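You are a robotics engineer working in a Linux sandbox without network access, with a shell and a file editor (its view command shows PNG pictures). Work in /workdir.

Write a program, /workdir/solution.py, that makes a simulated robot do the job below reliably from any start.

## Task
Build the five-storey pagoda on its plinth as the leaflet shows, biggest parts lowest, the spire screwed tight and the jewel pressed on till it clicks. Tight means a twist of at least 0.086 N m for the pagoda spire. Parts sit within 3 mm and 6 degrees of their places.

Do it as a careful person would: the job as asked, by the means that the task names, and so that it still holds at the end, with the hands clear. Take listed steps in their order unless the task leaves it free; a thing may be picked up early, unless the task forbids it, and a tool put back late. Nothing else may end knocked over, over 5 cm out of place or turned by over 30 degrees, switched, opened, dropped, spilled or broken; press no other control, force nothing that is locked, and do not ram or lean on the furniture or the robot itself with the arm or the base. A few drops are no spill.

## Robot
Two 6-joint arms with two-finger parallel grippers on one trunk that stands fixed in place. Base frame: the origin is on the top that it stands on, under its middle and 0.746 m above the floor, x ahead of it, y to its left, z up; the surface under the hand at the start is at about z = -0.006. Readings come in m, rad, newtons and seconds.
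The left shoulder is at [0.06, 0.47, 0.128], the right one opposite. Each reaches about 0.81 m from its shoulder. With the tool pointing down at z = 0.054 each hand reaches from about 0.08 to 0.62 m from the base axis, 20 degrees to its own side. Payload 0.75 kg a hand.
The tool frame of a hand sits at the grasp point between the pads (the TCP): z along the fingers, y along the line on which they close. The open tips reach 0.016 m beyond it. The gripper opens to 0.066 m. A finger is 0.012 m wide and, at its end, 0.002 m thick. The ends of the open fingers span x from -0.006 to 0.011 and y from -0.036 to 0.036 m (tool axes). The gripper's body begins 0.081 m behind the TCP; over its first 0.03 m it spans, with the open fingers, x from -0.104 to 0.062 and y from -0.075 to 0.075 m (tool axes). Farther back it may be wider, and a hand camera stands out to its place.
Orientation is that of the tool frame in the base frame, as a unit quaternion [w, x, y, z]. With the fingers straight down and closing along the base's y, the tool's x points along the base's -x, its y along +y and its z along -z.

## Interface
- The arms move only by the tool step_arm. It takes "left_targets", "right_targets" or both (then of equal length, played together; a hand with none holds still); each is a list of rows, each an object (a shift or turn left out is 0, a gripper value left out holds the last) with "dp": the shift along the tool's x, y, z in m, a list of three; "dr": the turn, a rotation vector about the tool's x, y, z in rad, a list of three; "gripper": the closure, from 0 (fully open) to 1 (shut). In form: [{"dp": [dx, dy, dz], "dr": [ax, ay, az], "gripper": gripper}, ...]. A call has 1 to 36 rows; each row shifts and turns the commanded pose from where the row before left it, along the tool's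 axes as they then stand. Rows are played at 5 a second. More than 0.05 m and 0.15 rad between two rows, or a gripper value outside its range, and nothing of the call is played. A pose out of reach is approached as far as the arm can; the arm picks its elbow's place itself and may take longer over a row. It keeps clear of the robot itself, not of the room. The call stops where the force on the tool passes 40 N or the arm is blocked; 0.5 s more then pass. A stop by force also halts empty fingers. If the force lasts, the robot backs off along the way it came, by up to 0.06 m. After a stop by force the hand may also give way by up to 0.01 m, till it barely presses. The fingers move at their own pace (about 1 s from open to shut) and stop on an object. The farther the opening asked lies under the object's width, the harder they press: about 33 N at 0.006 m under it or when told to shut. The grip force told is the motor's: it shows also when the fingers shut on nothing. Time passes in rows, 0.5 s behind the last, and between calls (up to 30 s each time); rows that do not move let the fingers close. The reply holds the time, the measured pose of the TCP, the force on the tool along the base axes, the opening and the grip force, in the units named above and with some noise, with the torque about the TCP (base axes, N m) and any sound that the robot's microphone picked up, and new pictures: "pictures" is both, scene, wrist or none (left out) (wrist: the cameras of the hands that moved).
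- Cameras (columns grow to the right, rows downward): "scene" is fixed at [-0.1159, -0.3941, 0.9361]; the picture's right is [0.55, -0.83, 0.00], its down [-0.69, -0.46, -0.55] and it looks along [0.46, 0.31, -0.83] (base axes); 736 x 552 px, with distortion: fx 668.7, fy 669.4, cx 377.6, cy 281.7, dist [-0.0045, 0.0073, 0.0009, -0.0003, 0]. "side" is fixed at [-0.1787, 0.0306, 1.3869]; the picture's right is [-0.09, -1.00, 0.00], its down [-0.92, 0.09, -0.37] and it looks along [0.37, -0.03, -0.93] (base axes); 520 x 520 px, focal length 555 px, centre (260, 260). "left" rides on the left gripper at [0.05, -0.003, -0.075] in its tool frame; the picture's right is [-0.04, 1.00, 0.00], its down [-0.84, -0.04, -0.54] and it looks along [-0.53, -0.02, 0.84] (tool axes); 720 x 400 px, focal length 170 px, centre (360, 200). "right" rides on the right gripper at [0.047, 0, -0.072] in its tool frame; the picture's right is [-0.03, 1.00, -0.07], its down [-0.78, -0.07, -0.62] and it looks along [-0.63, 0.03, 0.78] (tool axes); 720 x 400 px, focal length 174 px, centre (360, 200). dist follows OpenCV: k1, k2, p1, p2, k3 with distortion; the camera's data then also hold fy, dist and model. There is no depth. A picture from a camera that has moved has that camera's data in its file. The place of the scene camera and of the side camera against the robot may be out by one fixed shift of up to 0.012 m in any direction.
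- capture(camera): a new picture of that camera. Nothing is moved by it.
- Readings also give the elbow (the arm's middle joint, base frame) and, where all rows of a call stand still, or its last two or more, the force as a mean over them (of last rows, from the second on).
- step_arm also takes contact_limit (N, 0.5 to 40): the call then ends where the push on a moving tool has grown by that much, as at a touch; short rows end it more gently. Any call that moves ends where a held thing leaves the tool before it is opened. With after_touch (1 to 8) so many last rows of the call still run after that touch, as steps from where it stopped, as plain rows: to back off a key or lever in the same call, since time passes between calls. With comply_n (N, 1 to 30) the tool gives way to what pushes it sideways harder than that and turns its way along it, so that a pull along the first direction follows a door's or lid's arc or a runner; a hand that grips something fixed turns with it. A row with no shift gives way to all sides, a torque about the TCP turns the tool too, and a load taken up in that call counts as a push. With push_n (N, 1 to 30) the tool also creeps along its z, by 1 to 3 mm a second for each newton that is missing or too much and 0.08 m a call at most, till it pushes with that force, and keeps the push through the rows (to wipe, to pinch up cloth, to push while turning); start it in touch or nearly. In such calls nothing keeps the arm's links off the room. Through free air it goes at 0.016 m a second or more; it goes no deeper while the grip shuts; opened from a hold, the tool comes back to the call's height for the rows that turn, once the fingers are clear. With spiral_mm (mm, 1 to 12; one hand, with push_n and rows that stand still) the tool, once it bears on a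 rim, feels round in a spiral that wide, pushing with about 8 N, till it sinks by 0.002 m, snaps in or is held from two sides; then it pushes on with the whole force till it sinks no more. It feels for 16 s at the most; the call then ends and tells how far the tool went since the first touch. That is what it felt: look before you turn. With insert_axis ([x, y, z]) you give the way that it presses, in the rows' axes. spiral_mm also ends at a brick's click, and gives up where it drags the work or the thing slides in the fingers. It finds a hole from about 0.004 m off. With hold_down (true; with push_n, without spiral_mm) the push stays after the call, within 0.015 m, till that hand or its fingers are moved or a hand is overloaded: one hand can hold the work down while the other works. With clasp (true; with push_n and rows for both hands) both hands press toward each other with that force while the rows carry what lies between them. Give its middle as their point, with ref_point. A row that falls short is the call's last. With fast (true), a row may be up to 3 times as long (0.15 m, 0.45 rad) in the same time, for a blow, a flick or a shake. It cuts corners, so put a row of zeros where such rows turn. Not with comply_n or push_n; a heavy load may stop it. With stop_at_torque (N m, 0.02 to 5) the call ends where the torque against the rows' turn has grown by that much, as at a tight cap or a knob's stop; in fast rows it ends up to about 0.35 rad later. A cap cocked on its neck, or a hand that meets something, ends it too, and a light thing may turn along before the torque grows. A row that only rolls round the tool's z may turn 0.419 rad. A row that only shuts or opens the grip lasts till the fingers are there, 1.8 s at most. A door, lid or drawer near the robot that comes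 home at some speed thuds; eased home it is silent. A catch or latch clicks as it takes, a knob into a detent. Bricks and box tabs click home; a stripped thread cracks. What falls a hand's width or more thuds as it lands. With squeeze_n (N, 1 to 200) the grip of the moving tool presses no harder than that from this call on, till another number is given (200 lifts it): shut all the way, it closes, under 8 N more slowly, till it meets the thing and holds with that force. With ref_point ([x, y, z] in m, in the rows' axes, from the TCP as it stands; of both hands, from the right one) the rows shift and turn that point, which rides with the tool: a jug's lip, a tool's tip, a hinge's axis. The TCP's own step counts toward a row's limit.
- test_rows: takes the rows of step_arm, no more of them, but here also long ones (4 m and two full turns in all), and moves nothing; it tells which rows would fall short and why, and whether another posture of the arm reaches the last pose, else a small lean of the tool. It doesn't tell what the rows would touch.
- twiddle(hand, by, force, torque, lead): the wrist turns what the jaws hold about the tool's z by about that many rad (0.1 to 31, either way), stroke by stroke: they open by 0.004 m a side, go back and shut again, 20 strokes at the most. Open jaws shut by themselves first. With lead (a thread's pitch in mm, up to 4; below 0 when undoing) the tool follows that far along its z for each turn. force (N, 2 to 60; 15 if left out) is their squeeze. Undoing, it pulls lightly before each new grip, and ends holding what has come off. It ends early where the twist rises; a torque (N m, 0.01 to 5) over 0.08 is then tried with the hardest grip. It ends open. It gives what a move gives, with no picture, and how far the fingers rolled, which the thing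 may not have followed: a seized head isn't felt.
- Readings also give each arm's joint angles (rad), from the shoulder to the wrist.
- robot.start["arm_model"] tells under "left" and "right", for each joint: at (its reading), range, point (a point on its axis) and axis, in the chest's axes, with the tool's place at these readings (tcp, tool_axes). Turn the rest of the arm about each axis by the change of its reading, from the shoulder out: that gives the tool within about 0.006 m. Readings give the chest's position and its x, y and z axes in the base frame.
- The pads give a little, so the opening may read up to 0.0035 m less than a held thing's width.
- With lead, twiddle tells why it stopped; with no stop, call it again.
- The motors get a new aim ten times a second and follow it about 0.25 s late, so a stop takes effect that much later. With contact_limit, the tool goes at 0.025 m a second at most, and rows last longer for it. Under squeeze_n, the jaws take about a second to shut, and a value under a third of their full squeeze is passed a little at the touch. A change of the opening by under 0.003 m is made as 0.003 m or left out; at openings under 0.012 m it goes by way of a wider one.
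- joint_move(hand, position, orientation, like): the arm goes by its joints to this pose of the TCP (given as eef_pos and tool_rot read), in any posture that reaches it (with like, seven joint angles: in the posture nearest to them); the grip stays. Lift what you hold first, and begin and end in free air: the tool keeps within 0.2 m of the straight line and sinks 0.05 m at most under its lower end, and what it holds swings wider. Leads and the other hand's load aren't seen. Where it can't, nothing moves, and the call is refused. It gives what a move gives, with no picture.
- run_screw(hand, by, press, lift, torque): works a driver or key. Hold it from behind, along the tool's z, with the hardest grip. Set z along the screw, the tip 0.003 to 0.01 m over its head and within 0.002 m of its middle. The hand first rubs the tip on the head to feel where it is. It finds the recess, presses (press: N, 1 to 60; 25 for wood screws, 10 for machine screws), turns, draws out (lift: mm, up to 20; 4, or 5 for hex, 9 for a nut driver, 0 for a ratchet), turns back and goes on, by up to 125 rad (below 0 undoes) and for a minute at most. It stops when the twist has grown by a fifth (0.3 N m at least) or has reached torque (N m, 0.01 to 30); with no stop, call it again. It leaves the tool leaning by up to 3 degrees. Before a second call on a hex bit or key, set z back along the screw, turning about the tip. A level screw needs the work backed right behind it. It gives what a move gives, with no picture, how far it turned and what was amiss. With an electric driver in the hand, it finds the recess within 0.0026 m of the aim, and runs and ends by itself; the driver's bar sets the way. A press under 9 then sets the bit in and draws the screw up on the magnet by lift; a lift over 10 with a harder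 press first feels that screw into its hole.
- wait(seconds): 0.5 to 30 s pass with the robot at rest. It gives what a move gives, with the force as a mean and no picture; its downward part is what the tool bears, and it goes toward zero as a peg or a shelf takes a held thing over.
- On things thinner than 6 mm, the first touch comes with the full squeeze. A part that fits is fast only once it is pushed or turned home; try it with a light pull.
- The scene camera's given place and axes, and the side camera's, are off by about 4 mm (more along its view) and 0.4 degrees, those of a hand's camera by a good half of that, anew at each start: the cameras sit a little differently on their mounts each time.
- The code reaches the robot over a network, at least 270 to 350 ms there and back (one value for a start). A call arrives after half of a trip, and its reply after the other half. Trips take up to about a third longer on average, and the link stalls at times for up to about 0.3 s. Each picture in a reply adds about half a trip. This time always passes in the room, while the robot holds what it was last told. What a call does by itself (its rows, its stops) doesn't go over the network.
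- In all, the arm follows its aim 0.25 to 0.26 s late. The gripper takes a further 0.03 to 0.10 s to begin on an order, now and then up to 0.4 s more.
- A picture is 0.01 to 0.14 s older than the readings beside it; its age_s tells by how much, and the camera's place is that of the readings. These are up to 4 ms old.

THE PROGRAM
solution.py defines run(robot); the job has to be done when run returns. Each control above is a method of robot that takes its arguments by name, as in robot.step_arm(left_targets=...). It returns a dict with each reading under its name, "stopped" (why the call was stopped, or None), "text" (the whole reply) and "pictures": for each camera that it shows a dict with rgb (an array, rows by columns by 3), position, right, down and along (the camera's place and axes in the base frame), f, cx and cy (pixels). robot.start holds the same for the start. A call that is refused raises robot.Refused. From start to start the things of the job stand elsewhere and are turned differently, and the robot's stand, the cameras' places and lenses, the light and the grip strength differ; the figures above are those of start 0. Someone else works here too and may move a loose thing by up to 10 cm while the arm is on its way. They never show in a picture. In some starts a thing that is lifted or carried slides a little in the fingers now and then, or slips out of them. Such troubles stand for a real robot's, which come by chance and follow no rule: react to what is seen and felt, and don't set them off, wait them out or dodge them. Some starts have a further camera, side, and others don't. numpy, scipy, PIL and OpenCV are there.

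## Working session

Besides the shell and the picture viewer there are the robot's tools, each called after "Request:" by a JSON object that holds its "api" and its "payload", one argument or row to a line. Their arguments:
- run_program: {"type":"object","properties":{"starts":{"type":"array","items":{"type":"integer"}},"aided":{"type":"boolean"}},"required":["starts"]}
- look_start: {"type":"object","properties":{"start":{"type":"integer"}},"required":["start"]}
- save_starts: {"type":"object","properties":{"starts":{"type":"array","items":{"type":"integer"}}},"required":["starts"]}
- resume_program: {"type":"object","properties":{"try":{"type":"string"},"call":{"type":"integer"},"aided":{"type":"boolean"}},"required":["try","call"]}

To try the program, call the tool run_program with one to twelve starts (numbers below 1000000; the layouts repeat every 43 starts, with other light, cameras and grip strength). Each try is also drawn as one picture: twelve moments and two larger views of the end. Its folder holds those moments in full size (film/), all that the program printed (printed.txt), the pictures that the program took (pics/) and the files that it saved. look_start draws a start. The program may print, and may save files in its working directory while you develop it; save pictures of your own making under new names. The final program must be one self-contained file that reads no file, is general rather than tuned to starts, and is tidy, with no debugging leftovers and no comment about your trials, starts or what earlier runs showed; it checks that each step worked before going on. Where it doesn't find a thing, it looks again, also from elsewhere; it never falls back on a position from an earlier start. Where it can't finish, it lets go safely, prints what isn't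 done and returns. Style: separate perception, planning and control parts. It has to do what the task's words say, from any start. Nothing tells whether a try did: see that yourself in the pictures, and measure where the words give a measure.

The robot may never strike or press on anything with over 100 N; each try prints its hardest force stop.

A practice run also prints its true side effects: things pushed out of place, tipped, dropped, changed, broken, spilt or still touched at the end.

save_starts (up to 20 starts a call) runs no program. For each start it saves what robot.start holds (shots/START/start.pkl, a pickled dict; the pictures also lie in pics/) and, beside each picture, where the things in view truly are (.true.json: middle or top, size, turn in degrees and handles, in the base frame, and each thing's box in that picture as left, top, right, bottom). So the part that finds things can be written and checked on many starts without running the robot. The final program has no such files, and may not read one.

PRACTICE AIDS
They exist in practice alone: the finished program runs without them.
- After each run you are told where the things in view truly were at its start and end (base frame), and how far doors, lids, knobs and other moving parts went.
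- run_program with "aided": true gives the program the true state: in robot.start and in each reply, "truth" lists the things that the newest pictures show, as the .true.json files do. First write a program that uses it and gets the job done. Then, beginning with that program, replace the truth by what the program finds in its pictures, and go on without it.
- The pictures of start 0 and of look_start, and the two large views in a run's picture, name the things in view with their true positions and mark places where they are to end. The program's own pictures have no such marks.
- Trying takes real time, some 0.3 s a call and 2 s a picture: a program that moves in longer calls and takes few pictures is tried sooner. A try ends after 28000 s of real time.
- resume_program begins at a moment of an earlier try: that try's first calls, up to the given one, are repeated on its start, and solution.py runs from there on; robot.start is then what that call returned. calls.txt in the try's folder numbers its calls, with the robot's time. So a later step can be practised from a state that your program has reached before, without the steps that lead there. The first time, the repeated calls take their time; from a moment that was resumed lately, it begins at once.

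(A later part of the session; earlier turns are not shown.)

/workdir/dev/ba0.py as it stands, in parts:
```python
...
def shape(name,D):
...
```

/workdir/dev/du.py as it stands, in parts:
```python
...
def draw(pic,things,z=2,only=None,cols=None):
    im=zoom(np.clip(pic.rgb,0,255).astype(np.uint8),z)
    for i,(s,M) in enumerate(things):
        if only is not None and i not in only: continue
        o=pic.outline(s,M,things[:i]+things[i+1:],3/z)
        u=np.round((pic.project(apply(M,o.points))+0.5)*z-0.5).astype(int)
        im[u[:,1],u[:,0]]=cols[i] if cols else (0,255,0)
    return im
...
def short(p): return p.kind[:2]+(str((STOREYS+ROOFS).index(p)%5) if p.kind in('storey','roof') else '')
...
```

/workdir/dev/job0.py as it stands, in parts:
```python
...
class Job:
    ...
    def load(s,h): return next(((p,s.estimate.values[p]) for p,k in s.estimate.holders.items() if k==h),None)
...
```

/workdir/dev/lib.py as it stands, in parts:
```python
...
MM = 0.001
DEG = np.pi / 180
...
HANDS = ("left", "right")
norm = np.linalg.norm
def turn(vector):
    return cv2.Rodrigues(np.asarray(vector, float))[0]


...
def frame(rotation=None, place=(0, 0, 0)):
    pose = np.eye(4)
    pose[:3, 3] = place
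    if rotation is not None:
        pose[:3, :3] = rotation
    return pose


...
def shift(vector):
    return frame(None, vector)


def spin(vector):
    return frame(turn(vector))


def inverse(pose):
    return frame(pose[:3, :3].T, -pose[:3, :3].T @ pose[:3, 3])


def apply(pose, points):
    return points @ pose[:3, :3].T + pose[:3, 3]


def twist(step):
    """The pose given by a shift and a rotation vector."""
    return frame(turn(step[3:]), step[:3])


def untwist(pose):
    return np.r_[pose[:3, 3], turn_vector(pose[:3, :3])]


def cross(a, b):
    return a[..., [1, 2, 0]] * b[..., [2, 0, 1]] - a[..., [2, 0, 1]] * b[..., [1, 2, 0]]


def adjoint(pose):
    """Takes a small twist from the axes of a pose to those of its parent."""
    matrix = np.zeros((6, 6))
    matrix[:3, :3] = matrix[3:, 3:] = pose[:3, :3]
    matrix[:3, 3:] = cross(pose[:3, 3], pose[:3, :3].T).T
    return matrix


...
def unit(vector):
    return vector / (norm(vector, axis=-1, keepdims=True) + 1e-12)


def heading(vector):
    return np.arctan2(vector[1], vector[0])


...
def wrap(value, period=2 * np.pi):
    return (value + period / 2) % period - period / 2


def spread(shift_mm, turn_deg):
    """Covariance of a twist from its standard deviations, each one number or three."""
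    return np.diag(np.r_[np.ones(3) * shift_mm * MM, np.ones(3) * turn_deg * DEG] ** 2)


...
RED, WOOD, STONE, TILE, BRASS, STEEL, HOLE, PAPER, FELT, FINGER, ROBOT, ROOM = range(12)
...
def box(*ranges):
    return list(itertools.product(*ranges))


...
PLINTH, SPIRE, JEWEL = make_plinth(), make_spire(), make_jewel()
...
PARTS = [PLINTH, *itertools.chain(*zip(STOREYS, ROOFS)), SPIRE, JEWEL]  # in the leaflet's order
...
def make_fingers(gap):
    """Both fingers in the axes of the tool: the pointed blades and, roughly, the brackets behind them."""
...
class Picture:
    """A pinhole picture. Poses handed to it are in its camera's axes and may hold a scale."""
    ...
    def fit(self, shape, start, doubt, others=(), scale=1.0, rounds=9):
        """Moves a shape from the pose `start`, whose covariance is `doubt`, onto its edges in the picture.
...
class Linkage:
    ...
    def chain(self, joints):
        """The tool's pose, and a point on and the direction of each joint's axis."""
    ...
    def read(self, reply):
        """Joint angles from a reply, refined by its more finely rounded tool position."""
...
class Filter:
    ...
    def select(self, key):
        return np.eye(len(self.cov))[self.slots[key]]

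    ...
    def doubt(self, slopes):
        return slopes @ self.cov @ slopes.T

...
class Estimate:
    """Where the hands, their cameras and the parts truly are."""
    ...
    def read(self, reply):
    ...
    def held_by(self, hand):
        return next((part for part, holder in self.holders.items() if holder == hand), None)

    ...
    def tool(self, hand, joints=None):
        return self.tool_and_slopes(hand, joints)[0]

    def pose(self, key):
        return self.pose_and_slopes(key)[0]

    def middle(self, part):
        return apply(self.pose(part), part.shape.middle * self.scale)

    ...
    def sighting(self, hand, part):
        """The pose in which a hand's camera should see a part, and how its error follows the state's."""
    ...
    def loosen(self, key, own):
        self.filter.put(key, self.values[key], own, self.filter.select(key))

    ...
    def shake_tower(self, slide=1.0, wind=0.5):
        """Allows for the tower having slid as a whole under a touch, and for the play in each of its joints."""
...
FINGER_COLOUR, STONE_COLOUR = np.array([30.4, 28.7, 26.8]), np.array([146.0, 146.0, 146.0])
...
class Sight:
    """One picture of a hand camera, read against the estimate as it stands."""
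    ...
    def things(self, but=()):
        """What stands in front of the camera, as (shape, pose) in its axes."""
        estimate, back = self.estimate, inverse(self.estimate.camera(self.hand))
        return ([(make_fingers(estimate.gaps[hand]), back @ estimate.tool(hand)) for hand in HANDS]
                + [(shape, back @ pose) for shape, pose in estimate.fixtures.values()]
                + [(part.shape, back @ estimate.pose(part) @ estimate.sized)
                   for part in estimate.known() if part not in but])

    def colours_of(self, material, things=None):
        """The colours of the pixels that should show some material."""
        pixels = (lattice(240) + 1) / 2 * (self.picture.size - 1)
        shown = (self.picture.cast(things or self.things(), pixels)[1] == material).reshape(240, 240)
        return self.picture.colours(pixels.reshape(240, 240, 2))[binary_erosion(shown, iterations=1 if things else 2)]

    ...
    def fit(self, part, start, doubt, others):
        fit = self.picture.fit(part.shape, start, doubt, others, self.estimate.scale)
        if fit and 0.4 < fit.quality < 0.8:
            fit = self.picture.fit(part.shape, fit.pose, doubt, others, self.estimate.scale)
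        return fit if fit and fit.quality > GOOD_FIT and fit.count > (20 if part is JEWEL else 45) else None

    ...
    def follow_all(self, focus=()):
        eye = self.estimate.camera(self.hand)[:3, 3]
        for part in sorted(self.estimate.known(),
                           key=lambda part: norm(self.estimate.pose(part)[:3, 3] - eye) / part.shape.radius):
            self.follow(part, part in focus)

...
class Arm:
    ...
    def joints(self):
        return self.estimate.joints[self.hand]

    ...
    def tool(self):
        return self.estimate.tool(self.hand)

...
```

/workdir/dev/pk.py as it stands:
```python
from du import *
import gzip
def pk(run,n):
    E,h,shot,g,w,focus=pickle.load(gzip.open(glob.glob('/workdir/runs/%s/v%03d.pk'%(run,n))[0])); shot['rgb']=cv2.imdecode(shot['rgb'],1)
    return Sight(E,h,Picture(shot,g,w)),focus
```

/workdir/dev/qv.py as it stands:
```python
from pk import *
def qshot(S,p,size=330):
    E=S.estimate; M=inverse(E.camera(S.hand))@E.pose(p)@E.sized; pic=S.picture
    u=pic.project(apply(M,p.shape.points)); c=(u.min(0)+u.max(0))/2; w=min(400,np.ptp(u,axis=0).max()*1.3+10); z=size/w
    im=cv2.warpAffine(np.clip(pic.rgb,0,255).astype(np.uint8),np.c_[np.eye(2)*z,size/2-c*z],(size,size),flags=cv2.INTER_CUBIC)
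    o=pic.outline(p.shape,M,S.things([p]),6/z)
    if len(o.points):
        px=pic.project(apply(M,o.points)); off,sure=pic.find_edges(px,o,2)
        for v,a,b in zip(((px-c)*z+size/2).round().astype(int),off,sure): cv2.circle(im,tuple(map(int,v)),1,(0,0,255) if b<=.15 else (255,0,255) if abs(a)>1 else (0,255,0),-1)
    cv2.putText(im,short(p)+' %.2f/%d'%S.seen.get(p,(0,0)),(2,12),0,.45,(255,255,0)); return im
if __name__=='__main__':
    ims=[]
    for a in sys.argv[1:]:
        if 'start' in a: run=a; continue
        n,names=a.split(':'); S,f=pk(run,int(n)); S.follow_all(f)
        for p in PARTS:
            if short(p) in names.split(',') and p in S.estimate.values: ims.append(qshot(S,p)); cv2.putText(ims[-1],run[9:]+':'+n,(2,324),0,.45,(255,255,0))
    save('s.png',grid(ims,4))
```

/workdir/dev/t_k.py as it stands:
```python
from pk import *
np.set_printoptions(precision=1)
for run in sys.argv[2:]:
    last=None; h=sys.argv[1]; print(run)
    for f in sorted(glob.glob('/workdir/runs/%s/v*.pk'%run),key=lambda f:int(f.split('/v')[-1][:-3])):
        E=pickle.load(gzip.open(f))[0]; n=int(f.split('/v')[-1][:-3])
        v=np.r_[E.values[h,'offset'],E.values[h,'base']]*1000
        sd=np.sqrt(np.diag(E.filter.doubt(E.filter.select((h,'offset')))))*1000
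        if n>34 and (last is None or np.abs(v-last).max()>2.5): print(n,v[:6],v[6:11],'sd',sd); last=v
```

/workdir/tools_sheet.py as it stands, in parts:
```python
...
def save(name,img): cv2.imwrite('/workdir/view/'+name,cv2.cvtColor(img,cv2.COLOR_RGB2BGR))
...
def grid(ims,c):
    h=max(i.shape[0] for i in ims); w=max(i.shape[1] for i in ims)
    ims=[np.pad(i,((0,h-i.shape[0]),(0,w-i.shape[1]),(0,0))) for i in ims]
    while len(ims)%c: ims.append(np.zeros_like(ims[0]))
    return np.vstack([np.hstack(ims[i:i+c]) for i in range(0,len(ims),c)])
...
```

```bash
cd /workdir; cat src/25_arm.py | sed -n 5,45p; cd dev; cat > bcol.py <<'EOF'
from pk import *
from multiprocessing import Pool
def one(a):
    run,n=a; S,f=pk(run,n); E=S.estimate; out=[]; ab=Sight.absorb
    def rec(part,fit,m=True):
        if part not in E.holders and not part.round and fit.quality>0.75:
            out.append(dict(n=n,hand=S.hand,q=E.joints[S.hand].copy(),part=part,pose=fit.pose,info=fit.information,pull=fit.pull,tower=part in E.tower,scale=E.scale,world=E.pose(part),load=E.held_by(S.hand),qual=fit.quality))
        ab(S,part,fit,m)
    S.absorb=rec; S.follow_all(f); return out
if __name__=='__main__':
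    for run in sys.argv[1:]:
        stop=[int(l.split()[0]) for l in open('/workdir/runs/%s/say.txt'%run) if 'STEP screw' in l]+[9999]
        ns=sorted(n for n in (int(f.split('/v')[-1][:-3]) for f in glob.glob('/workdir/runs/%s/v*.pk'%run)) if n<=stop[0])
        with Pool(os.cpu_count()) as P: o=sum(P.map(one,[(run,n) for n in ns]),[])
        E0=pk(run,ns[0])[0].estimate; E1=pk(run,ns[len(ns)//2])[0].estimate
        pickle.dump((o,E0,E1),open('/workdir/runs/%s/fits.pkl'%run,'wb')); print(run,len(o))
EOF
nproc; time python3 bcol.py 056_start417 057_start417 056_start418 057_start424 057_start431 057_start425
```

```text
JOINTS = [0, 1, 3, 4, 5, 6]  # the third of the seven reported angles is no joint on these arms


class Linkage:
    """Forward and inverse kinematics of one arm, as its motors read it. At zero it stands straight up."""

    AXES = np.array([Z, Y, Y, Z, Y, Z])

    def __init__(self, start, hand):
        model = start["arm_model"][hand]
        points = np.array([*np.array(model["point"])[JOINTS], model["tcp"]]) + start["chest position"]
        self.hand, self.limits = hand, np.array(model["range"])[JOINTS]
        self.signs = np.where(self.AXES[:, 2], np.sign(model["axis"][0][2]), 1)  # the arms count mirror-wise
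        self.foot, self.shoulder = points[:2]
        self.links, rotation = np.empty((6, 3)), np.eye(3)
        for i, reading in enumerate(np.array(model["at"])[JOINTS] * self.signs):
            rotation = rotation @ turn(self.AXES[i] * reading)
            self.links[i] = (points[i + 1] - points[i]) @ rotation
        self.links[np.abs(self.links) < 2 * MM] = 0

    def chain(self, joints):
        """The tool's pose, and a point on and the direction of each joint's axis."""
        rotation, place = np.eye(3), self.foot
        pivots, axes = np.empty((6, 3)), np.empty((6, 3))
        for i, vector in enumerate(self.AXES * joints[:, None]):
            pivots[i], axes[i] = place, rotation @ self.AXES[i]
            rotation = rotation @ turn(vector)
            place = place + rotation @ self.links[i]
        return frame(rotation, place), pivots, axes

    def forward(self, joints):
        return self.chain(joints)[0]

    def jacobian(self, joints):
        """The tool's pose, and its twist in its own axes for each joint."""
        pose, pivots, axes = self.chain(joints)
        back = pose[:3, :3]
        return pose, np.c_[cross(axes, pose[:3, 3] - pivots) @ back, axes @ back].T

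    def allows(self, joints, margin):
        return ((joints > self.limits[:, 0] + margin) & (joints < self.limits[:, 1] - margin)).all()
2
056_start417 193
057_start417 186
056_start418 211
057_start424 242
057_start431 196
057_start425 284
real	1m6.915s
user	1m58.937s
sys	0m1.844s
```

```bash
cd /workdir/dev; cat > bfit.py <<'EOF'
from du import *
np.set_printoptions(precision=1)
def solve(run,extras,verbose=False):
    o,E0,E1=pickle.load(open('/workdir/runs/%s/fits.pkl'%run,'rb'))
    idx={}; sd=[]
    def slot(k,s):
        if k not in idx: idx[k]=np.arange(len(sd),len(sd)+len(s)); sd.extend(s)
        return idx[k]
    slot('scale',[.03]); ref={}; ep=Counter()
    for h in HANDS:
        slot((h,'off'),Estimate.ERRORS['offset']); slot((h,'base'),Estimate.ERRORS['base']); slot((h,'mount'),[.0006,.0006,.001]+[.003]*3)
        for e,s in extras.items(): slot((h,e),s)
    P0=[d['world'] for d in o if d['part'] is PLINTH][8]; P0=frame(None,P0[:3,3]); slot('pl',[.02,.02,.02])
    for d in o:
        p=d['part']; k=(p,d['tower'],ep[p])
        if k in ref and norm(ref[k][:2,3]-d['world'][:2,3])>.012 and not d['tower']: ep[p]+=1; k=(p,False,ep[p])
        ref.setdefault(k,frame(turn(Z*heading(d['world'][:,0])),d['world'][:3,3])); d['k']=k
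        slot(k,[.0005,.0005,.0002,.003,.003,.1] if d['tower'] else [.02]*3+[.002,.002,.1])
        y=heading(d['world'][:,0])-heading(ref[k][:,0]); d['sym']=spin(Z*(y-wrap(y,np.pi/2)))
        tc=inverse(d['pose'])[:3,3]; blur=.1*MM+.0012*norm(tc); lean=blur/p.shape.radius/DEG; am=adjoint(shift(p.shape.middle))
        N=am@spread(blur/MM,lean)@am.T; N[:3,:3]+=np.outer(tc,tc)*(blur/p.shape.radius)**2
        I=np.linalg.inv(np.eye(6)+d['info']@N)@d['info']; w,V=np.linalg.eigh((I+I.T)/2); d['W']=(V*np.sqrt(w.clip(0))).T
        d['use']=np.concatenate([idx['scale'],idx['pl'],idx[k]]+[v for kk,v in idx.items() if kk[0]==d['hand']])
    sd=np.array(sd); x=np.zeros(len(sd)); x[0]=E1.scale-1.02
    for h in HANDS: x[idx[h,'off']]=E1.values[h,'offset']; x[idx[h,'base']]=E1.values[h,'base']
    def res(d,x):
        h=d['hand']; L=E1.links[h]; g=lambda n,m=6: x[idx[h,n]] if (h,n) in idx else np.zeros(m); s=1.02+x[0]; q=d['q']; p=d['part']
        if 'tau' not in d:
            T,pv,ax=L.chain(q); ms=[(.6,(pv[1]+pv[2])/2,1),(.6,(pv[2]+pv[4])/2,2),(.7,apply(T,np.array([0,0,-.1])),5)]
            d['tau']=np.array([sum(ax[j]@cross(c-pv[j],-Z*m*9.8) for m,c,last in ms if j<=last) for j in range(6)])
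        T,pv,ax=L.chain(q+g('off')+g('sag')*d['tau']+g('gain')*(q-[0,0,1.7,0,1.4,0]))
        for a,b,e in zip((pv[1],pv[2],pv[4]),(pv[2],pv[4],T[:3,3].copy()),g('len',3)): T[:3,3]+=unit(b-a)*e
        C=twist(g('base'))@T@E1.values[h,'mount']@twist(g('mount')); R=ref[d['k']].copy()
        if d['tower']: R[:3,3]=P0[:3,3]+x[idx['pl']]+Z*s*sum(u.seat for u in PARTS[:PARTS.index(p)])
        M=d['pose'].copy(); M[:3,3]*=s/d['scale']; M[2,3]*=1+g('foc',1)[0]
        return d['W']@untwist(inverse(M)@inverse(C)@R@twist(x[idx[d['k']]])@d['sym'])
    for it in range(5):
        H=np.diag(1/sd**2); b=-x/sd**2; cost=(x/sd)@(x/sd)
        for d in o:
            r=res(d,x); d['c']=r@r; w=1/(1+r@r/(20 if it else 300)); cost+=20*np.log(1+r@r/20)
            if it in (0,2):
                J=np.zeros((6,len(x)))
                for i in d['use']: y=x.copy(); y[i]+=1e-6; J[:,i]=(res(d,y)-r)/1e-6
                d['J']=J
            H+=w*d['J'].T@d['J']; b-=w*d['J'].T@r
        x=x+np.linalg.solve(H,b)
    print(run[:3],run[9:],'%-9s cost %4.0f n %d scale %.3f'%('+'.join(extras),cost,len(o),1.02+x[0]),*[x[idx[h,e]]*1000 for h in HANDS for e in (extras or ['off'])],flush=True)
    if verbose: print(' '.join('%d%s:%s:%.0f'%(d['n'],d['hand'][0],short(d['part']),d['c']) for d in o if d['c']>12))
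X_={'sag':[1e-6,.005,.005,.01,.01,1e-6],'gain':[.01]*6,'len':[.003]*3,'foc':[.01]}
if __name__=='__main__':
    for run in sys.argv[1:]:
        solve(run,{},True)
        for e in X_: solve(run,{e:X_[e]})
EOF
(python3 bfit.py 056_start417 057_start417 056_start418 > /tmp/a.txt &  python3 bfit.py 057_start424 057_start431 057_start425 > /tmp/b.txt; wait); cut -c1-400 /tmp/a.txt /tmp/b.txt
```

```text
056 417           cost  515 n 193 scale 1.062 [  9.7   5.3   3.4 -12.7   5.9 -26.1] [ -4.8  -8.7   7.5  37.3 -31.5 -57.5]
14l:pl:27 21r:pl:33 23r:pl:33 25r:pl:24 265r:pl:49 378r:ro3:13
056 417 sag       cost  499 n 193 scale 1.062 [0.  0.4 0.3 2.5 4.8 0. ] [ 0.  -0.6 -0.7  2.7  3.7  0. ]
056 417 gain      cost  492 n 193 scale 1.065 [ 7.   5.3  0.7 -0.4 -1.2  1.3] [ 1.7 -0.4  1.8 -1.   1.3 -0.4]
056 417 len       cost  492 n 193 scale 1.065 [ 1.8  0.2 -1. ] [ 0.3  1.  -2. ]
056 417 foc       cost  515 n 193 scale 1.062 [-0.2] [0.4]
057 417           cost  482 n 186 scale 1.061 [ 10.5   5.3   2.5 -13.    6.8 -25.4] [ -5.  -12.2   8.6  37.5 -31.6 -56.5]
14l:pl:20 18l:pl:25 21r:pl:44 23r:pl:27 25r:pl:23 34r:pl:17 247r:pl:49
057 417 sag       cost  470 n 186 scale 1.062 [ 0.   0.1  0.6 -0.8  2.   0. ] [ 0.  -0.6 -0.2  4.3  4.7  0. ]
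057 417 gain      cost  465 n 186 scale 1.065 [5.9 4.  1.5 1.4 0.9 1.6] [ 2.3  0.1  1.6 -1.3  1.  -0.3]
057 417 len       cost  463 n 186 scale 1.065 [ 1.7  0.4 -1. ] [ 0.7  0.8 -1.9]
057 417 foc       cost  482 n 186 scale 1.061 [0.6] [-0.2]
056 418           cost  935 n 211 scale 1.045 [  5.1  -1.6  -5.8 -33.8  -5.  -40.3] [-5.2 -6.2 -5.   0.8 19.4 -3.4]
8l:pl:20 14l:ro3:52 21r:pl:14 23r:pl:41 23r:ro3:90 48r:st2:97 54l:st2:293 57l:st2:450 66l:st2:374 102l:pl:68 106l:st2:14 120l:st2:28 133r:pl:28 186l:st2:352 189l:st2:430 292l:ro3:160 295l:ro3:262
056 418 sag       cost  927 n 211 scale 1.045 [ 0.   0.  -0.7 -3.  -0.6  0. ] [ 0.  -0.3 -0.6  2.5  0.8  0. ]
056 418 gain      cost  922 n 211 scale 1.045 [ 1.3  0.9  0.2  2.4  0.6 -0.5] [ 1.1 -1.3 -0.8 -2.9 -0.8 -0.9]
056 418 len       cost  935 n 211 scale 1.044 [-0.2 -0.3 -0.1] [-0.2 -0.2  0.1]
056 418 foc       cost  933 n 211 scale 1.044 [2.4] [0.7]
057 424           cost  581 n 242 scale 1.007 [-23.7   5.   -2.4  72.6   8.6 -62.4] [ -3.3   1.6  -3.    4.9  51.7 -37.3]
8l:pl:40 38r:st0:331 41r:st0:501 95l:pl:36 308l:ro4:15 384r:pl:36
057 424 sag       cost  568 n 242 scale 1.006 [  0.    0.4   1.  -10.9  -7.3   0. ] [ 0.   0.3 -0.1 -1.2 -3.1  0. ]
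057 424 gain      cost  567 n 242 scale 1.007 [ 0.4  1.  -0.1  9.   2.2  0.5] [ 1.8  1.4 -0.4 -0.1 -0.  -0.3]
057 424 len       cost  555 n 242 scale 1.002 [-0.7 -2.   3.1] [-1.1 -1.8 -0.5]
057 424 foc       cost  578 n 242 scale 1.007 [3.3] [0.7]
057 431           cost  463 n 196 scale 1.002 [10.5 -0.8  6.2 -4.  13.6 59.9] [ 20.8  -0.4  -4.9 -30.8 -27.3 -25.2]
9l:pl:23 19l:pl:23 22r:pl:23 54r:ro3:34 123r:pl:31 277l:ro3:191 279l:ro3:298
057 431 sag       cost  458 n 196 scale 1.002 [ 0.   0.2 -0.6 -2.4 -2.   0. ] [ 0.   0.2 -0.7 -4.4 -1.9  0. ]
057 431 gain      cost  456 n 196 scale 1.003 [-0.1  2.8  2.4  1.2  2.3 -0.6] [1.4 2.3 1.3 2.  1.4 0.5]
057 431 len       cost  446 n 196 scale 1.001 [ 0.1 -0.9  0.4] [ 0.1 -0.4  3. ]
057 431 foc       cost  461 n 196 scale 1.002 [2.6] [1.3]
057 425           cost 1085 n 284 scale 0.994 [-15.4  -5.1  -6.1  76.6  45.7 -41.5] [-2.4 -1.1 -6.2 33.7 34.  28.6]
8l:pl:63 14l:pl:17 21r:pl:13 23r:pl:39 32r:st2:82 39r:st2:244 41r:st2:347 65r:st2:125 67r:st2:55 72r:st2:257 74r:st2:369 79r:st2:280 101r:st2:24 103r:st2:59 109r:st2:13 116r:st2:71 163l:st2:53 180l:st2:45 193r:pl:25 229l:st2:40 245l:st2:31 249r:st2:210 251r:st2:297
057 425 sag       cost 1073 n 284 scale 0.994 [ 0.  -0.7  1.9  1.6 -2.4  0. ] [ 0.  -0.   1.  -1.7 -3.2  0. ]
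057 425 gain      cost 1068 n 284 scale 0.994 [ 4.1 -1.5 -0.4  1.9  1.5 -0.4] [ 2.2  0.6 -0.5 -0.1  0.2  0.3]
057 425 len       cost 1084 n 284 scale 0.995 [ 0.5  0.3 -0.4] [ 0.3  0.2 -0.3]
057 425 foc       cost 1082 n 284 scale 0.994 [3.5] [0.4]
```

```bash
cd /workdir/dev; cat > t_u.py <<'EOF'
from pk import *
np.set_printoptions(precision=1)
def variants():
    def cur(E,part,hand): E.shake_tower(slide=50); E.loosen((hand, "base"), spread(3, [0.2, 0.2, 0])); E.loosen((hand, "offset"), np.eye(6) * 0.005 ** 2)
    def old(E,part,hand): E.shake_tower(slide=50)
    def play(E,part,hand): E.shake_tower(slide=50); E.loosen((hand,'play'),spread(3,.3))
    def mul(E,part,hand): E.filter.cov*=9; E.shake_tower(slide=50)
    def mulonly(E,part,hand): E.filter.cov*=9
    return cur,old,play,mul,mulonly
for run,n in (('057_start417',442),('056_start417',475)):
    for v in variants():
        S,f=pk(run,n); E=S.estimate; h=S.hand; p=ROOFS[4]
        def un(part,hand,E=E,v=v): v(E,part,hand)
        E.unsettle=un; t0=E.tool(h); r0=E.middle(p); ex,sl=E.sighting(h,p); D=E.filter.doubt(sl); ab=S.absorb
        def rec(part,fit,m=True):
            if part is p and v.__name__=='cur': print('innov',untwist(inverse(ex)@fit.pose)*1000,'sd',np.sqrt(np.diag(D))*1000,'q',E.joints[h],'eye',inverse(fit.pose)[:3,3]*1000)
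            ab(part,fit,m)
        S.absorb=rec; S.follow_all(f)
        print(v.__name__,'tool',(E.tool(h)-t0)[:3,3]*1000,'top',(E.middle(p)-r0)*1000,E.values[h,'offset']*1000,E.values[h,'base']*1000,'%.3f'%E.scale)
EOF
python3 t_u.py; python3 qv.py 057_start417 442:ro4,sp 407:ro4,sp 021:pl 023:pl 025:pl 385:ro4
```

```text
innov [ 1.3  2.   8.1  4.8 12.7 -0.2] sd [0.6 0.6 0.6 5.8 6.  6.1] q [ 1.4  0.5  1.3 -1.7  1.2 -1.3] eye [-85.9  -0.4 118.1]
cur tool [ 0.4  0.6 -8. ] top [1.4 2.4 0. ] [ -3.  -16.4  15.7  36.7 -28.4 -54.2] [ 0.  -0.3 -2.9 -3.4  4.2 -0. ] 1.061
old tool [-0. -0. -1.] top [5.7 3.  0.7] [ -3.2 -21.5  13.2  36.3 -28.8 -54.6] [-0.  -0.4  0.3 -3.7  2.9 -0. ] 1.061
play tool [-0.  -0.  -7.4] top [1.6 2.3 0.1] [ -3.  -21.4  12.7  35.8 -28.2 -54.4] [-0.  -0.3  0.4 -3.4  3.  -0. ] 1.061
mul tool [-0.1 -0.1 -3.2] top [2.2 2.1 2.1] [ -3.7 -21.2  14.4  37.5 -30.6 -55.1] [-0.1 -0.7  0.3 -4.2  2.2 -0. ] 1.062
mulonly tool [-1.  -0.8 -3.7] top [0.5 1.1 2. ] [ -3.6 -19.9  14.9  37.8 -31.9 -55.2] [-0.1 -0.9  0.8 -3.9  1.8 -0. ] 1.062
innov [ 1.4  2.1  8.4 -2.9 18.5 -1.8] sd [0.6 0.6 0.6 6.2 6.3 6.4] q [ 1.4  0.5  1.3 -1.7  1.2 -1.3] eye [-84.8   0.5 119.5]
cur tool [ 0.5  0.6 -8.3] top [1.5 2.7 0. ] [ -3.7 -10.2  15.   37.1 -28.1 -54.4] [-0.4 -0.1 -0.3 -1.7  2.6 -0. ] 1.061
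old tool [-0. -0. -1.] top [6.  3.4 0.7] [ -3.9 -15.6  12.4  36.1 -28.4 -54.7] [-0.3 -0.2  2.8 -1.9  1.  -0. ] 1.061
play tool [-0.  -0.  -7.6] top [1.7 2.6 0.1] [ -3.8 -15.3  11.8  35.7 -27.8 -54.5] [-0.4 -0.1  2.9 -1.5  1.1 -0. ] 1.061
mul tool [-0.  -0.  -3.2] top [2.4 2.5 2.4] [ -4.1 -15.9  13.8  37.2 -30.  -55. ] [-0.3 -0.4  2.5 -2.6  0.6 -0. ] 1.062
mulonly tool [-0.9 -0.8 -3.8] top [0.6 1.3 2.1] [ -4.1 -15.   14.6  37.5 -31.5 -55.6] [-0.3 -0.6  2.9 -2.3  0.3 -0. ] 1.063
```

View /workdir/view/s.png

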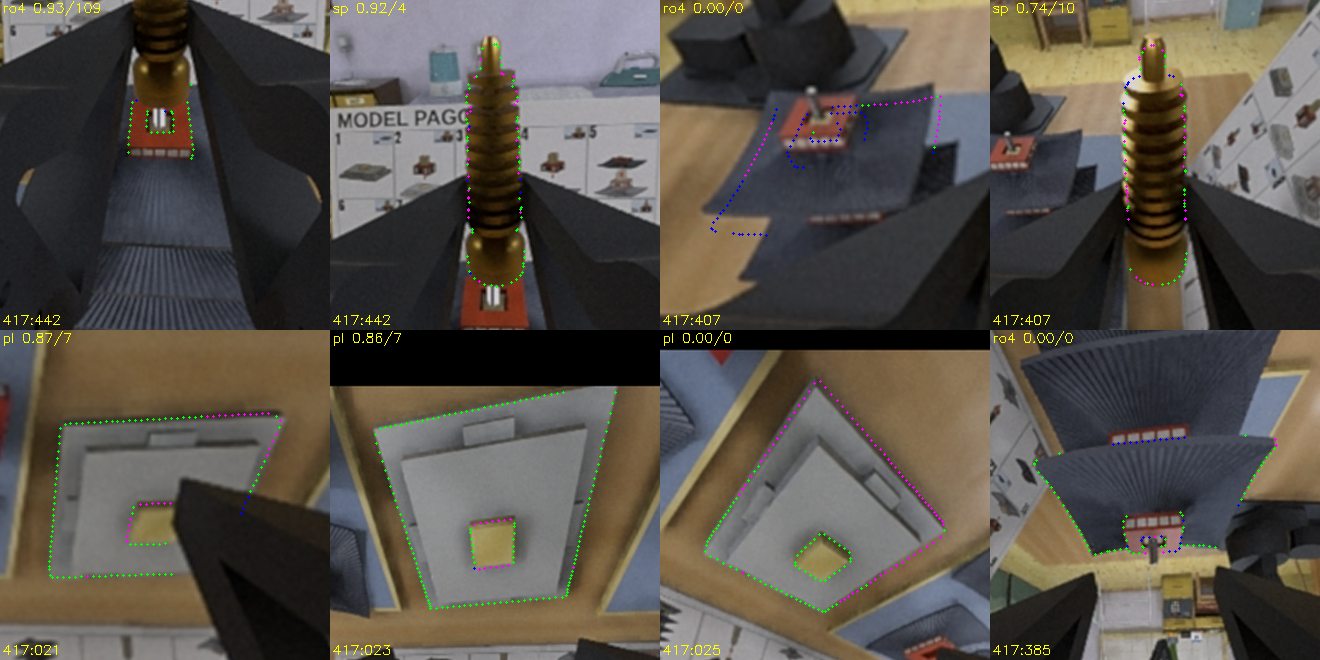

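```bash
cd /workdir/dev; python3 - <<'EOF'
s=open('bfit.py').read()
s=s.replace("def solve(run,extras,verbose=False):","def solve(run,extras,verbose=False,upto=9999):")
s=s.replace("w=1/(1+r@r/(20 if it else 300));","w=(d['n']<upto)/(1+r@r/(20 if it else 300));")
s=s.replace("        return d['W']@untwist(","        d['raw']=untwist(").replace("@d['sym'])\n","@d['sym']); return d['W']@d['raw']\n")
s=s.replace("X_={","    if upto<9999:\n        print('base',x[idx['right','base']]*1000,'mount',x[idx['right','mount']]*1000,'sd',np.sqrt(np.diag(np.linalg.inv(H)))[idx['right','off']]*1000)\n        for d in o:\n            if d['n']>400: print(d['n'],short(d['part']),d['raw']*1000,d['q'])\nX_={")
open('bfit.py','w').write(s)
EOF
python3 -c "
from bfit import *
solve('057_start417',{},False,440); solve('057_start417',{},False,9000)"
```

```text
057 417           cost  563 n 186 scale 1.061 [ 10.6   5.6   2.4 -13.    6.9 -25.4] [ -4.4 -12.    7.7  36.6 -31.3 -55.6]
base [-1.3 -1.4  1.6 -0.7  5.9 -0. ] mount [0.3 3.  4.2 6.4 3.2 1.3] sd [5.8 2.5 1.1 0.4 0.8 3. ]
421 ro4 [ 0.3 -0.7  0.1  1.6 -2.9  0.8] [ 0.8  0.4  0.9  0.5  1.3 -0.7]
421 ro3 [-0.2 -0.3  0.1 -7.9 -1.4 -2.1] [ 0.8  0.4  0.9  0.5  1.3 -0.7]
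423 ro4 [-0.2  0.3 -0.1  7.1 -3.3 -0.8] [ 1.1  0.5  0.6 -0.2  1.5  0.2]
423 ro3 [-1.1  0.2  0.5 -1.1 -2.8  5.1] [ 1.1  0.5  0.6 -0.2  1.5  0.2]
423 ro2 [-0.8  0.   0.4  4.9  5.6  4.7] [ 1.1  0.5  0.6 -0.2  1.5  0.2]
425 ro4 [-0.2 -0.  -1.9 -9.   4.   1.8] [ 0.4  0.3  1.6  0.4  1.3 -1.7]
442 ro4 [  0.2  -0.5  -2.8  -1.7 -11.8  -0.8] [ 1.4  0.5  1.3 -1.7  1.2 -1.3]
445 ro4 [ -0.1  -0.6  -3.3 -10.4  -1.7   1.9] [ 1.4  0.6  1.3 -1.7  1.2 -1.2]
458 ro4 [-0.4 -0.8 -2.5  1.6  4.4 -8.3] [ 1.4  0.5  1.4 -1.8  1.3 -1.2]
458 ro2 [-0.6 -1.3 -2.4 -5.2  8.3 -2.8] [ 1.4  0.5  1.4 -1.8  1.3 -1.2]
458 ro1 [-0.4 -1.1 -2.5  1.4  5.5 -1.3] [ 1.4  0.5  1.4 -1.8  1.3 -1.2]
458 ro0 [-0.2 -1.3 -2.1 -1.9  2.  -4. ] [ 1.4  0.5  1.4 -1.8  1.3 -1.2]
458 pl [-1.  -1.3 -2.6 -0.2 -8.1  3.9] [ 1.4  0.5  1.4 -1.8  1.3 -1.2]
057 417           cost  482 n 186 scale 1.061 [ 10.5   5.3   2.5 -13.    6.8 -25.4] [ -5.  -12.2   8.6  37.5 -31.6 -56.5]
base [-1.2 -1.4  0.9 -0.5  5.6 -0. ] mount [0.5 4.2 3.9 7.1 3.3 0.9] sd [5.8 2.3 1.  0.3 0.8 3. ]
421 ro4 [ 0.4 -0.5  0.3  1.6 -2.5  1.2] [ 0.8  0.4  0.9  0.5  1.3 -0.7]
421 ro3 [-0.1 -0.2  0.2 -7.6 -1.4 -2.3] [ 0.8  0.4  0.9  0.5  1.3 -0.7]
423 ro4 [-0.2  0.1  0.2  7.5 -3.8 -0.9] [ 1.1  0.5  0.6 -0.2  1.5  0.2]
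423 ro3 [-1.1 -0.1  0.7 -0.4 -3.7  4.5] [ 1.1  0.5  0.6 -0.2  1.5  0.2]
423 ro2 [-0.8  0.   0.6  5.3  5.3  4. ] [ 1.1  0.5  0.6 -0.2  1.5  0.2]
425 ro4 [ 0.1 -0.4 -1.8 -9.5  4.6  2.6] [ 0.4  0.3  1.6  0.4  1.3 -1.7]
442 ro4 [  0.7   0.1  -0.6  -0.7 -11.7   0.4] [ 1.4  0.5  1.3 -1.7  1.2 -1.3]
445 ro4 [ 0.5 -0.1 -1.1 -9.5 -1.6  3.1] [ 1.4  0.6  1.3 -1.7  1.2 -1.2]
458 ro4 [ 0.1 -0.3 -0.3  2.7  4.5 -7. ] [ 1.4  0.5  1.4 -1.8  1.3 -1.2]
458 ro2 [-0.2 -0.5 -0.4 -4.1  8.6 -2.1] [ 1.4  0.5  1.4 -1.8  1.3 -1.2]
458 ro1 [ 0.1 -0.3 -0.4  2.8  5.4 -0.9] [ 1.4  0.5  1.4 -1.8  1.3 -1.2]
458 ro0 [ 0.2 -0.4 -0.  -0.6  1.8 -3.2] [ 1.4  0.5  1.4 -1.8  1.3 -1.2]
458 pl [-0.5 -0.3 -0.5  1.1 -8.2  4.3] [ 1.4  0.5  1.4 -1.8  1.3 -1.2]
```

```bash
cd /workdir/dev; cat > t_m.py <<'EOF'
from pk import *
import bfit
np.set_printoptions(precision=1)
ims=[]
for run in sys.argv[1:]:
    o,E0,E1=pickle.load(open('/workdir/runs/%s/fits.pkl'%run,'rb'))
    for h in HANDS:
        print(run,h,'given',E0.values[h,'mount'][:3,3]*1000,'ekf-given',untwist(inverse(E0.values[h,'mount'])@E1.values[h,'mount'])*1000,'links',(E1.links[h].links*1000).round(1).ravel()[np.abs(E1.links[h].links.ravel())>0],np.flatnonzero(E1.links[h].links))
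for n in (23,442):
    S,f=pk(sys.argv[1],n); ims.append(draw(S.picture,[S.things()[1]],2)[250:,300:1150])
save('s.png',grid(ims,1))
EOF
python3 t_m.py 057_start417 056_start418 057_start424 057_start431 057_start425
```

```text
057_start417 left given [ 48.1   3.  -68.4] ekf-given [-0.2  0.  -0.4 -3.   2.1  0.1] links [ 48.   59.5 300.1 200.  100.  104.8  95. ] [ 2  3  5  8 11 14 17]
057_start417 right given [ 54.8   0.7 -72.5] ekf-given [  0.4  -1.1   2.4 -12.4  -0.3  -0.2] links [ 48.   59.6 300.1 199.9 100.  104.7  95. ] [ 2  3  5  8 11 14 17]
056_start418 left given [ 52.9  -7.8 -70.9] ekf-given [-0.8 -0.1  0.  -1.6 -1.2 -2.4] links [ 48.   59.6 300.  200.   99.9 104.8  94.9] [ 2  3  5  8 11 14 17]
056_start418 right given [ 52.1   1.3 -71. ] ekf-given [ 0.4 -0.5  1.2 -8.9  5.3  3.4] links [ 48.   59.6 300.  200.  100.  104.8  95. ] [ 2  3  5  8 11 14 17]
057_start424 left given [ 46.2  -6.4 -70.3] ekf-given [-0.6 -0.7  1.5 -5.  -1.7 -1.6] links [ 48.   59.6 300.  200.  100.1 104.8  95. ] [ 2  3  5  8 11 14 17]
057_start424 right given [ 48.9   2.8 -70.7] ekf-given [ 0.8  0.2 -1.3  9.5  0.4  0.9] links [ 48.   59.5 300.1 200.1 100.  104.7  95. ] [ 2  3  5  8 11 14 17]
057_start431 left given [ 52.6  -1.6 -69.3] ekf-given [-0.2 -0.3  1.  -4.2  1.3  0.7] links [ 48.   59.5 300.  200.  100.  104.7  95. ] [ 2  3  5  8 11 14 17]
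057_start431 right given [ 47.4  -0.8 -69.5] ekf-given [ 0.9 -0.3  0.3  2.9 -2.3  0.1] links [ 48.   59.5 300.1 200.  100.1 104.7  95. ] [ 2  3  5  8 11 14 17]
057_start425 left given [ 43.1  -5.8 -68. ] ekf-given [-0.1  0.1  0.3  0.6 -5.7 -3.4] links [ 48.   59.5 300.1 200.  100.  104.8  94.9] [ 2  3  5  8 11 14 17]
057_start425 right given [ 56.   -0.5 -73. ] ekf-given [-0.5  0.2  1.8 -3.9 -5.8 -1.5] links [ 48.   59.6 300.  200.  100.  104.7  95. ] [ 2  3  5  8 11 14 17]
```

View /workdir/view/s.png

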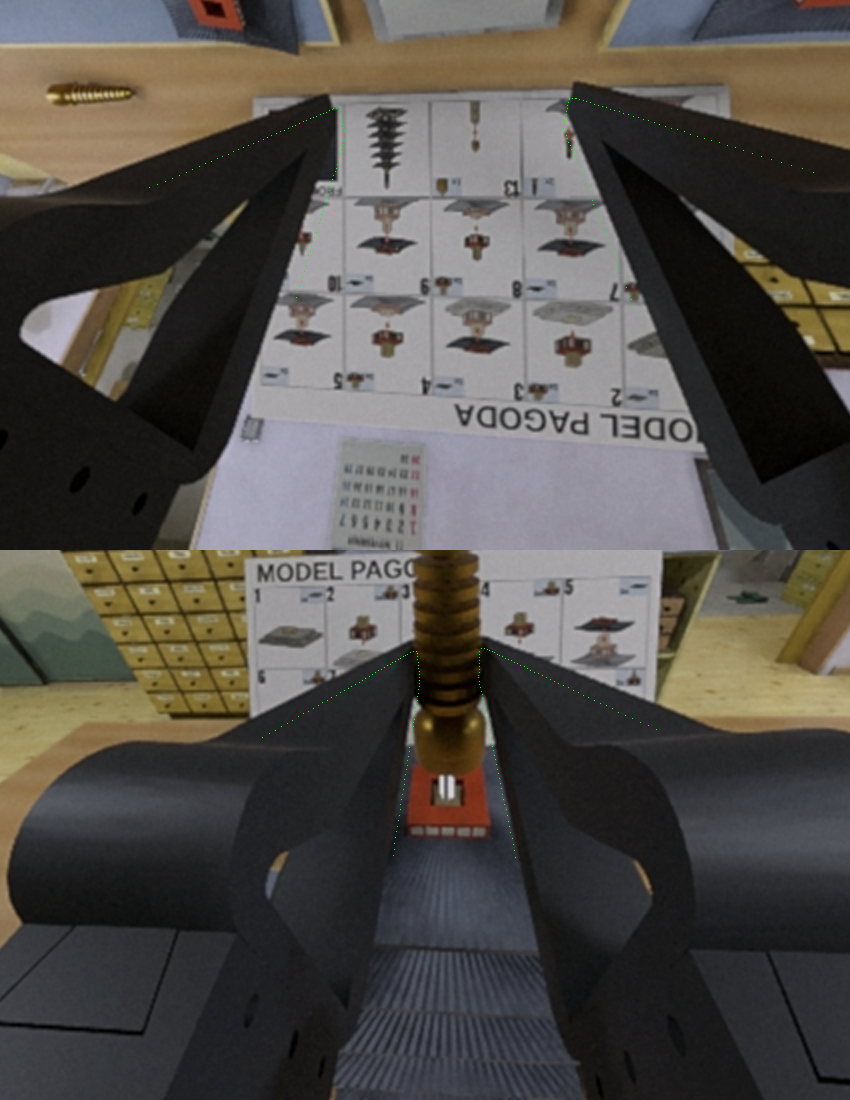

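```bash
cd /workdir; sed -n 1,59p src/20_vision.py | grep -v "^#"; sed -n '/^class Body/,$p' src/50_control.py
```

```text
Outline = namedtuple("Outline", "points normals inside outside plainness")
Fit = namedtuple("Fit", "pose information pull quality count")


def soft(value):
    return 1 / (1 + np.exp(-np.clip(value, -20, 20)))


def warmth_of(colours):
    return np.log(colours + 8) @ np.float32([0.5, 0.5, -1])


def likeness(colours, ground_warmth):
    """How well white-balanced colours suit each material, from 0 to 1, along a new last axis.
    Brass is told by being warmer than the ground behind it."""
    r, g, b = np.moveaxis(np.log(colours + 8), -1, 0)
    tint, warmth = np.abs(r - g) + np.abs(g - b), warmth_of(colours)
    red = soft((r - g - 0.38) * 18) * soft((r - g - np.minimum(g - b, 0.8) + 0.05) * 12)  # vivid cameras crush blue
    black = soft((4.4 - np.maximum(r, b)) * 7)
    by_material = {
        RED: red,
        WOOD: soft((warmth - 0.14) * 25) * soft((0.33 - r + g) * 16) * soft((g - 4.1) * 6),
        STONE: soft((0.16 - tint) * 35) * soft((g - 4.2) * 8),
        TILE: soft((0.04 - warmth) * 25) * soft((4.78 - g) * 5),
        BRASS: soft((warmth - ground_warmth - 0.16) * 18) * (1 - red),
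        STEEL: soft((0.25 - tint) * 16),
        HOLE: soft((4.6 - r) * 4),
        PAPER: soft((0.16 - tint) * 35) * soft((g - 4.4) * 10),
        FELT: soft((-0.05 - warmth) * 30) * soft((b - 4.2) * 10),
        FINGER: black * soft((0.5 - tint) * 10),
        ROBOT: black,
        ROOM: soft((np.maximum(r, b) - 3.7) * 8),
    }
    return np.stack([by_material[material] for material in range(ROOM + 1)], -1)


class Picture:
    """A pinhole picture. Poses handed to it are in its camera's axes and may hold a scale."""

    def __init__(self, shot, gains=1.0, table_warmth=0.5):
        self.rgb = shot["rgb"].astype(np.float32) * np.float32(gains)
        self.table_warmth = table_warmth
        self.focal = shot["f"]
        self.centre = np.array([shot["cx"], shot["cy"]]) - 0.5
        self.size = np.array(self.rgb.shape[1::-1])

    def suits(self):
        suits = likeness(self.rgb, self.table_warmth)
        suits[..., BRASS] = np.maximum(suits[..., BRASS], 0.4 * suits[..., WOOD])  # its highlights are pale
        return suits

    def suits_at(self, pixels, materials):
        columns, rows = np.moveaxis(np.clip(pixels + 0.5, 0, self.size - 1).astype(int), -1, 0)
        return self.suits[rows, columns, materials]
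class Body:
    """Both arms with their cameras. One arm works at a time while the other waits out of its way."""

    def __init__(self, robot):
        self.estimate = Estimate(robot.start)
        self.arms = {hand: Arm(robot, self.estimate, hand) for hand in HANDS}
        self.pictures = {hand: Picture(robot.start["pictures"][hand]) for hand in HANDS}
        self.gains, self.table_warmths, self.working = {}, dict.fromkeys(HANDS, 0.5), None
        for hand, picture in self.pictures.items():
            colours = Sight(self.estimate, hand, picture).colours_of(FINGER)
            self.gains[hand] = FINGER_COLOUR / colours[colours.sum(1) <= np.percentile(colours.sum(1), 60)].mean(0)

    def look(self, hand, focus=()):
        """Takes a picture and follows the known parts in it. Those in `focus` may have moved."""
        shot = self.arms[hand].call([{}], pictures="wrist")["pictures"][hand]
        self.estimate.let_slide(hand)
        sight = Sight(self.estimate, hand, Picture(shot, self.gains[hand], self.table_warmths[hand]))
        sight.follow_all(focus)
        return sight

    def permits(self, hand, tool, gap, spare):
        """Whether the robot lets a hand come to a pose near the arm's own foot, with some way to spare."""
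        arm = self.arms[hand]
        inward = (arm.link.foot - tool[:3, 3]) * [1, 1, 0]
        if norm(inward) > 0.27:
            return True
        if abs(arm.gap - gap) > 0.004:
            arm.open_to(gap)
        return arm.permits(shift(spare * (unit(inward) - 0.75 * Z)) @ tool)

    def travel(self, hand, joints):
        if joints is None:
            raise Setback(f"the {hand} arm can't reach there")
        if self.working == other_hand(hand):
            self.park(self.working)
        self.working = hand
        path = Surroundings(self.estimate, hand).route(joints)
        if path is None:
            raise Setback(f"the {hand} arm has no clear way")
        if self.arms[hand].follow(path, 0.022 if self.estimate.held_by(hand) else 0.032)["stopped"]:
            raise Setback(f"the {hand} arm was stopped on its way")

    def bring(self, hand, tool):
        self.travel(hand, self.estimate.joints_for(hand, tool))

    def park(self, hand):
        link = self.estimate.links[hand]
        self.travel(hand, link.solve(frame(pointing(0), link.shoulder + [0.24, 0, 0.14])))
        self.working = None

    def view(self, hand, target, distance, aside=0.0, tilt=10 * DEG, focus=()):
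        """Looks at a target from some distance, turned by `aside` from the way out from the shoulder."""
        around = Surroundings(self.estimate, hand, HANDS)
        self.travel(hand, around.viewpoint(np.array(target), distance, around.outward(target) + aside, tilt,
                                           lowest=min(0.11, 0.45 * distance)))
        if self.arms[hand].gap < 0.05 and not self.estimate.held_by(hand):
            self.arms[hand].open_to(FULL_GAP)
        return self.look(hand, focus)
```

```bash
cd /workdir/dev; cat > t_f.py <<'EOF'
from du import *
from multiprocessing import Pool
np.set_printoptions(precision=1)
def one(i):
    st=load(i); E=Estimate(st); out=[]
    for h in HANDS:
        pic=Picture(st['pictures'][h]); c=Sight(E,h,pic).colours_of(FINGER)
        g=FINGER_COLOUR/c[c.sum(1)<=np.percentile(c.sum(1),60)].mean(0); pic=Picture(st['pictures'][h],g)
        key=(h,'mount'); M=E.values[key]; sl=-adjoint(M)@E.filter.select(key); D=2*E.filter.doubt(sl)+spread(.5,.05); F=make_fingers(E.gaps[h])
        def rec(f): return np.r_[untwist(inverse(M)@inverse(f.pose))*1000,f.quality] if f else np.zeros(7)
        cur=pic.fit(F,inverse(M),D)
        DW=adjoint(M)@spread([3,3,6],.3)@adjoint(M).T
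        wide=pic.fit(F,inverse(M),2*DW)
        fits=[pic.fit(F,inverse(M@shift(np.array(d)*MM)),DW) for d in box((-3,3),(-4,0,4),(-5,5))]
        best=max(fits,key=lambda f:f.quality if f else 0)
        out.append([np.r_[i,h=='right',np.zeros(5)],rec(cur),rec(wide),rec(best)])
    return out
if __name__=='__main__':
    ids=sorted(int(d.split('/')[-1]) for d in glob.glob('/workdir/shots/*'))
    with Pool(2) as P: R=np.array(sum(P.map(one,ids),[]))
    np.save('/tmp/ff.npy',R)
    print('sd',R[:,3,:6].std(0),'mean',R[:,3,:6].mean(0),'max',np.abs(R[:,3,:6]).max(0),'q',np.percentile(R[:,3,6]*100,[0,1,5,50]))
    for k,name in ((1,'cur'),(2,'wide')):
        bad=(norm(R[:,k,:3]-R[:,3,:3],axis=1)>1.5)|(R[:,k,6]<.65); print(name,bad.sum(),len(R))
        for r in R[bad][:14]: print(int(r[0,0]),int(r[0,1]),r[k,:3],'%.2f'%r[k,6],r[3,:6],'%.2f'%r[3,6])
EOF
time python3 t_f.py
```

```text
sd [1.5 1.4 2.8 2.3 3.5 2.6] mean [-0.2 -0.1 -0.1  0.2  0.3  0.3] max [4.6 4.  8.1 7.2 7.5 7.9] q [84.5 86.3 90.2 96.9]
cur 1 300
363 1 [-0.8 -0.4  9.2] 0.54 [-0.6  3.8  5.1  3.7 -1.1  0.3] 0.99
wide 1 300
363 1 [-0.6 -0.2  9. ] 0.54 [-0.6  3.8  5.1  3.7 -1.1  0.3] 0.99
real	0m59.686s
user	1m42.766s
sys	0m4.604s
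```

Request:
{"api": "save_starts", "payload": {
  "starts": [417,418,425]
}}

```text
shots/417: start.pkl, pics/000_scene.true.json, pics/000_right.true.json, pics/000_left.true.json, pics/000_side.true.json
shots/418: start.pkl, pics/000_scene.true.json, pics/000_right.true.json, pics/000_left.true.json, pics/000_side.true.json
shots/425: start.pkl, pics/000_scene.true.json, pics/000_right.true.json, pics/000_left.true.json, pics/000_side.true.json
```

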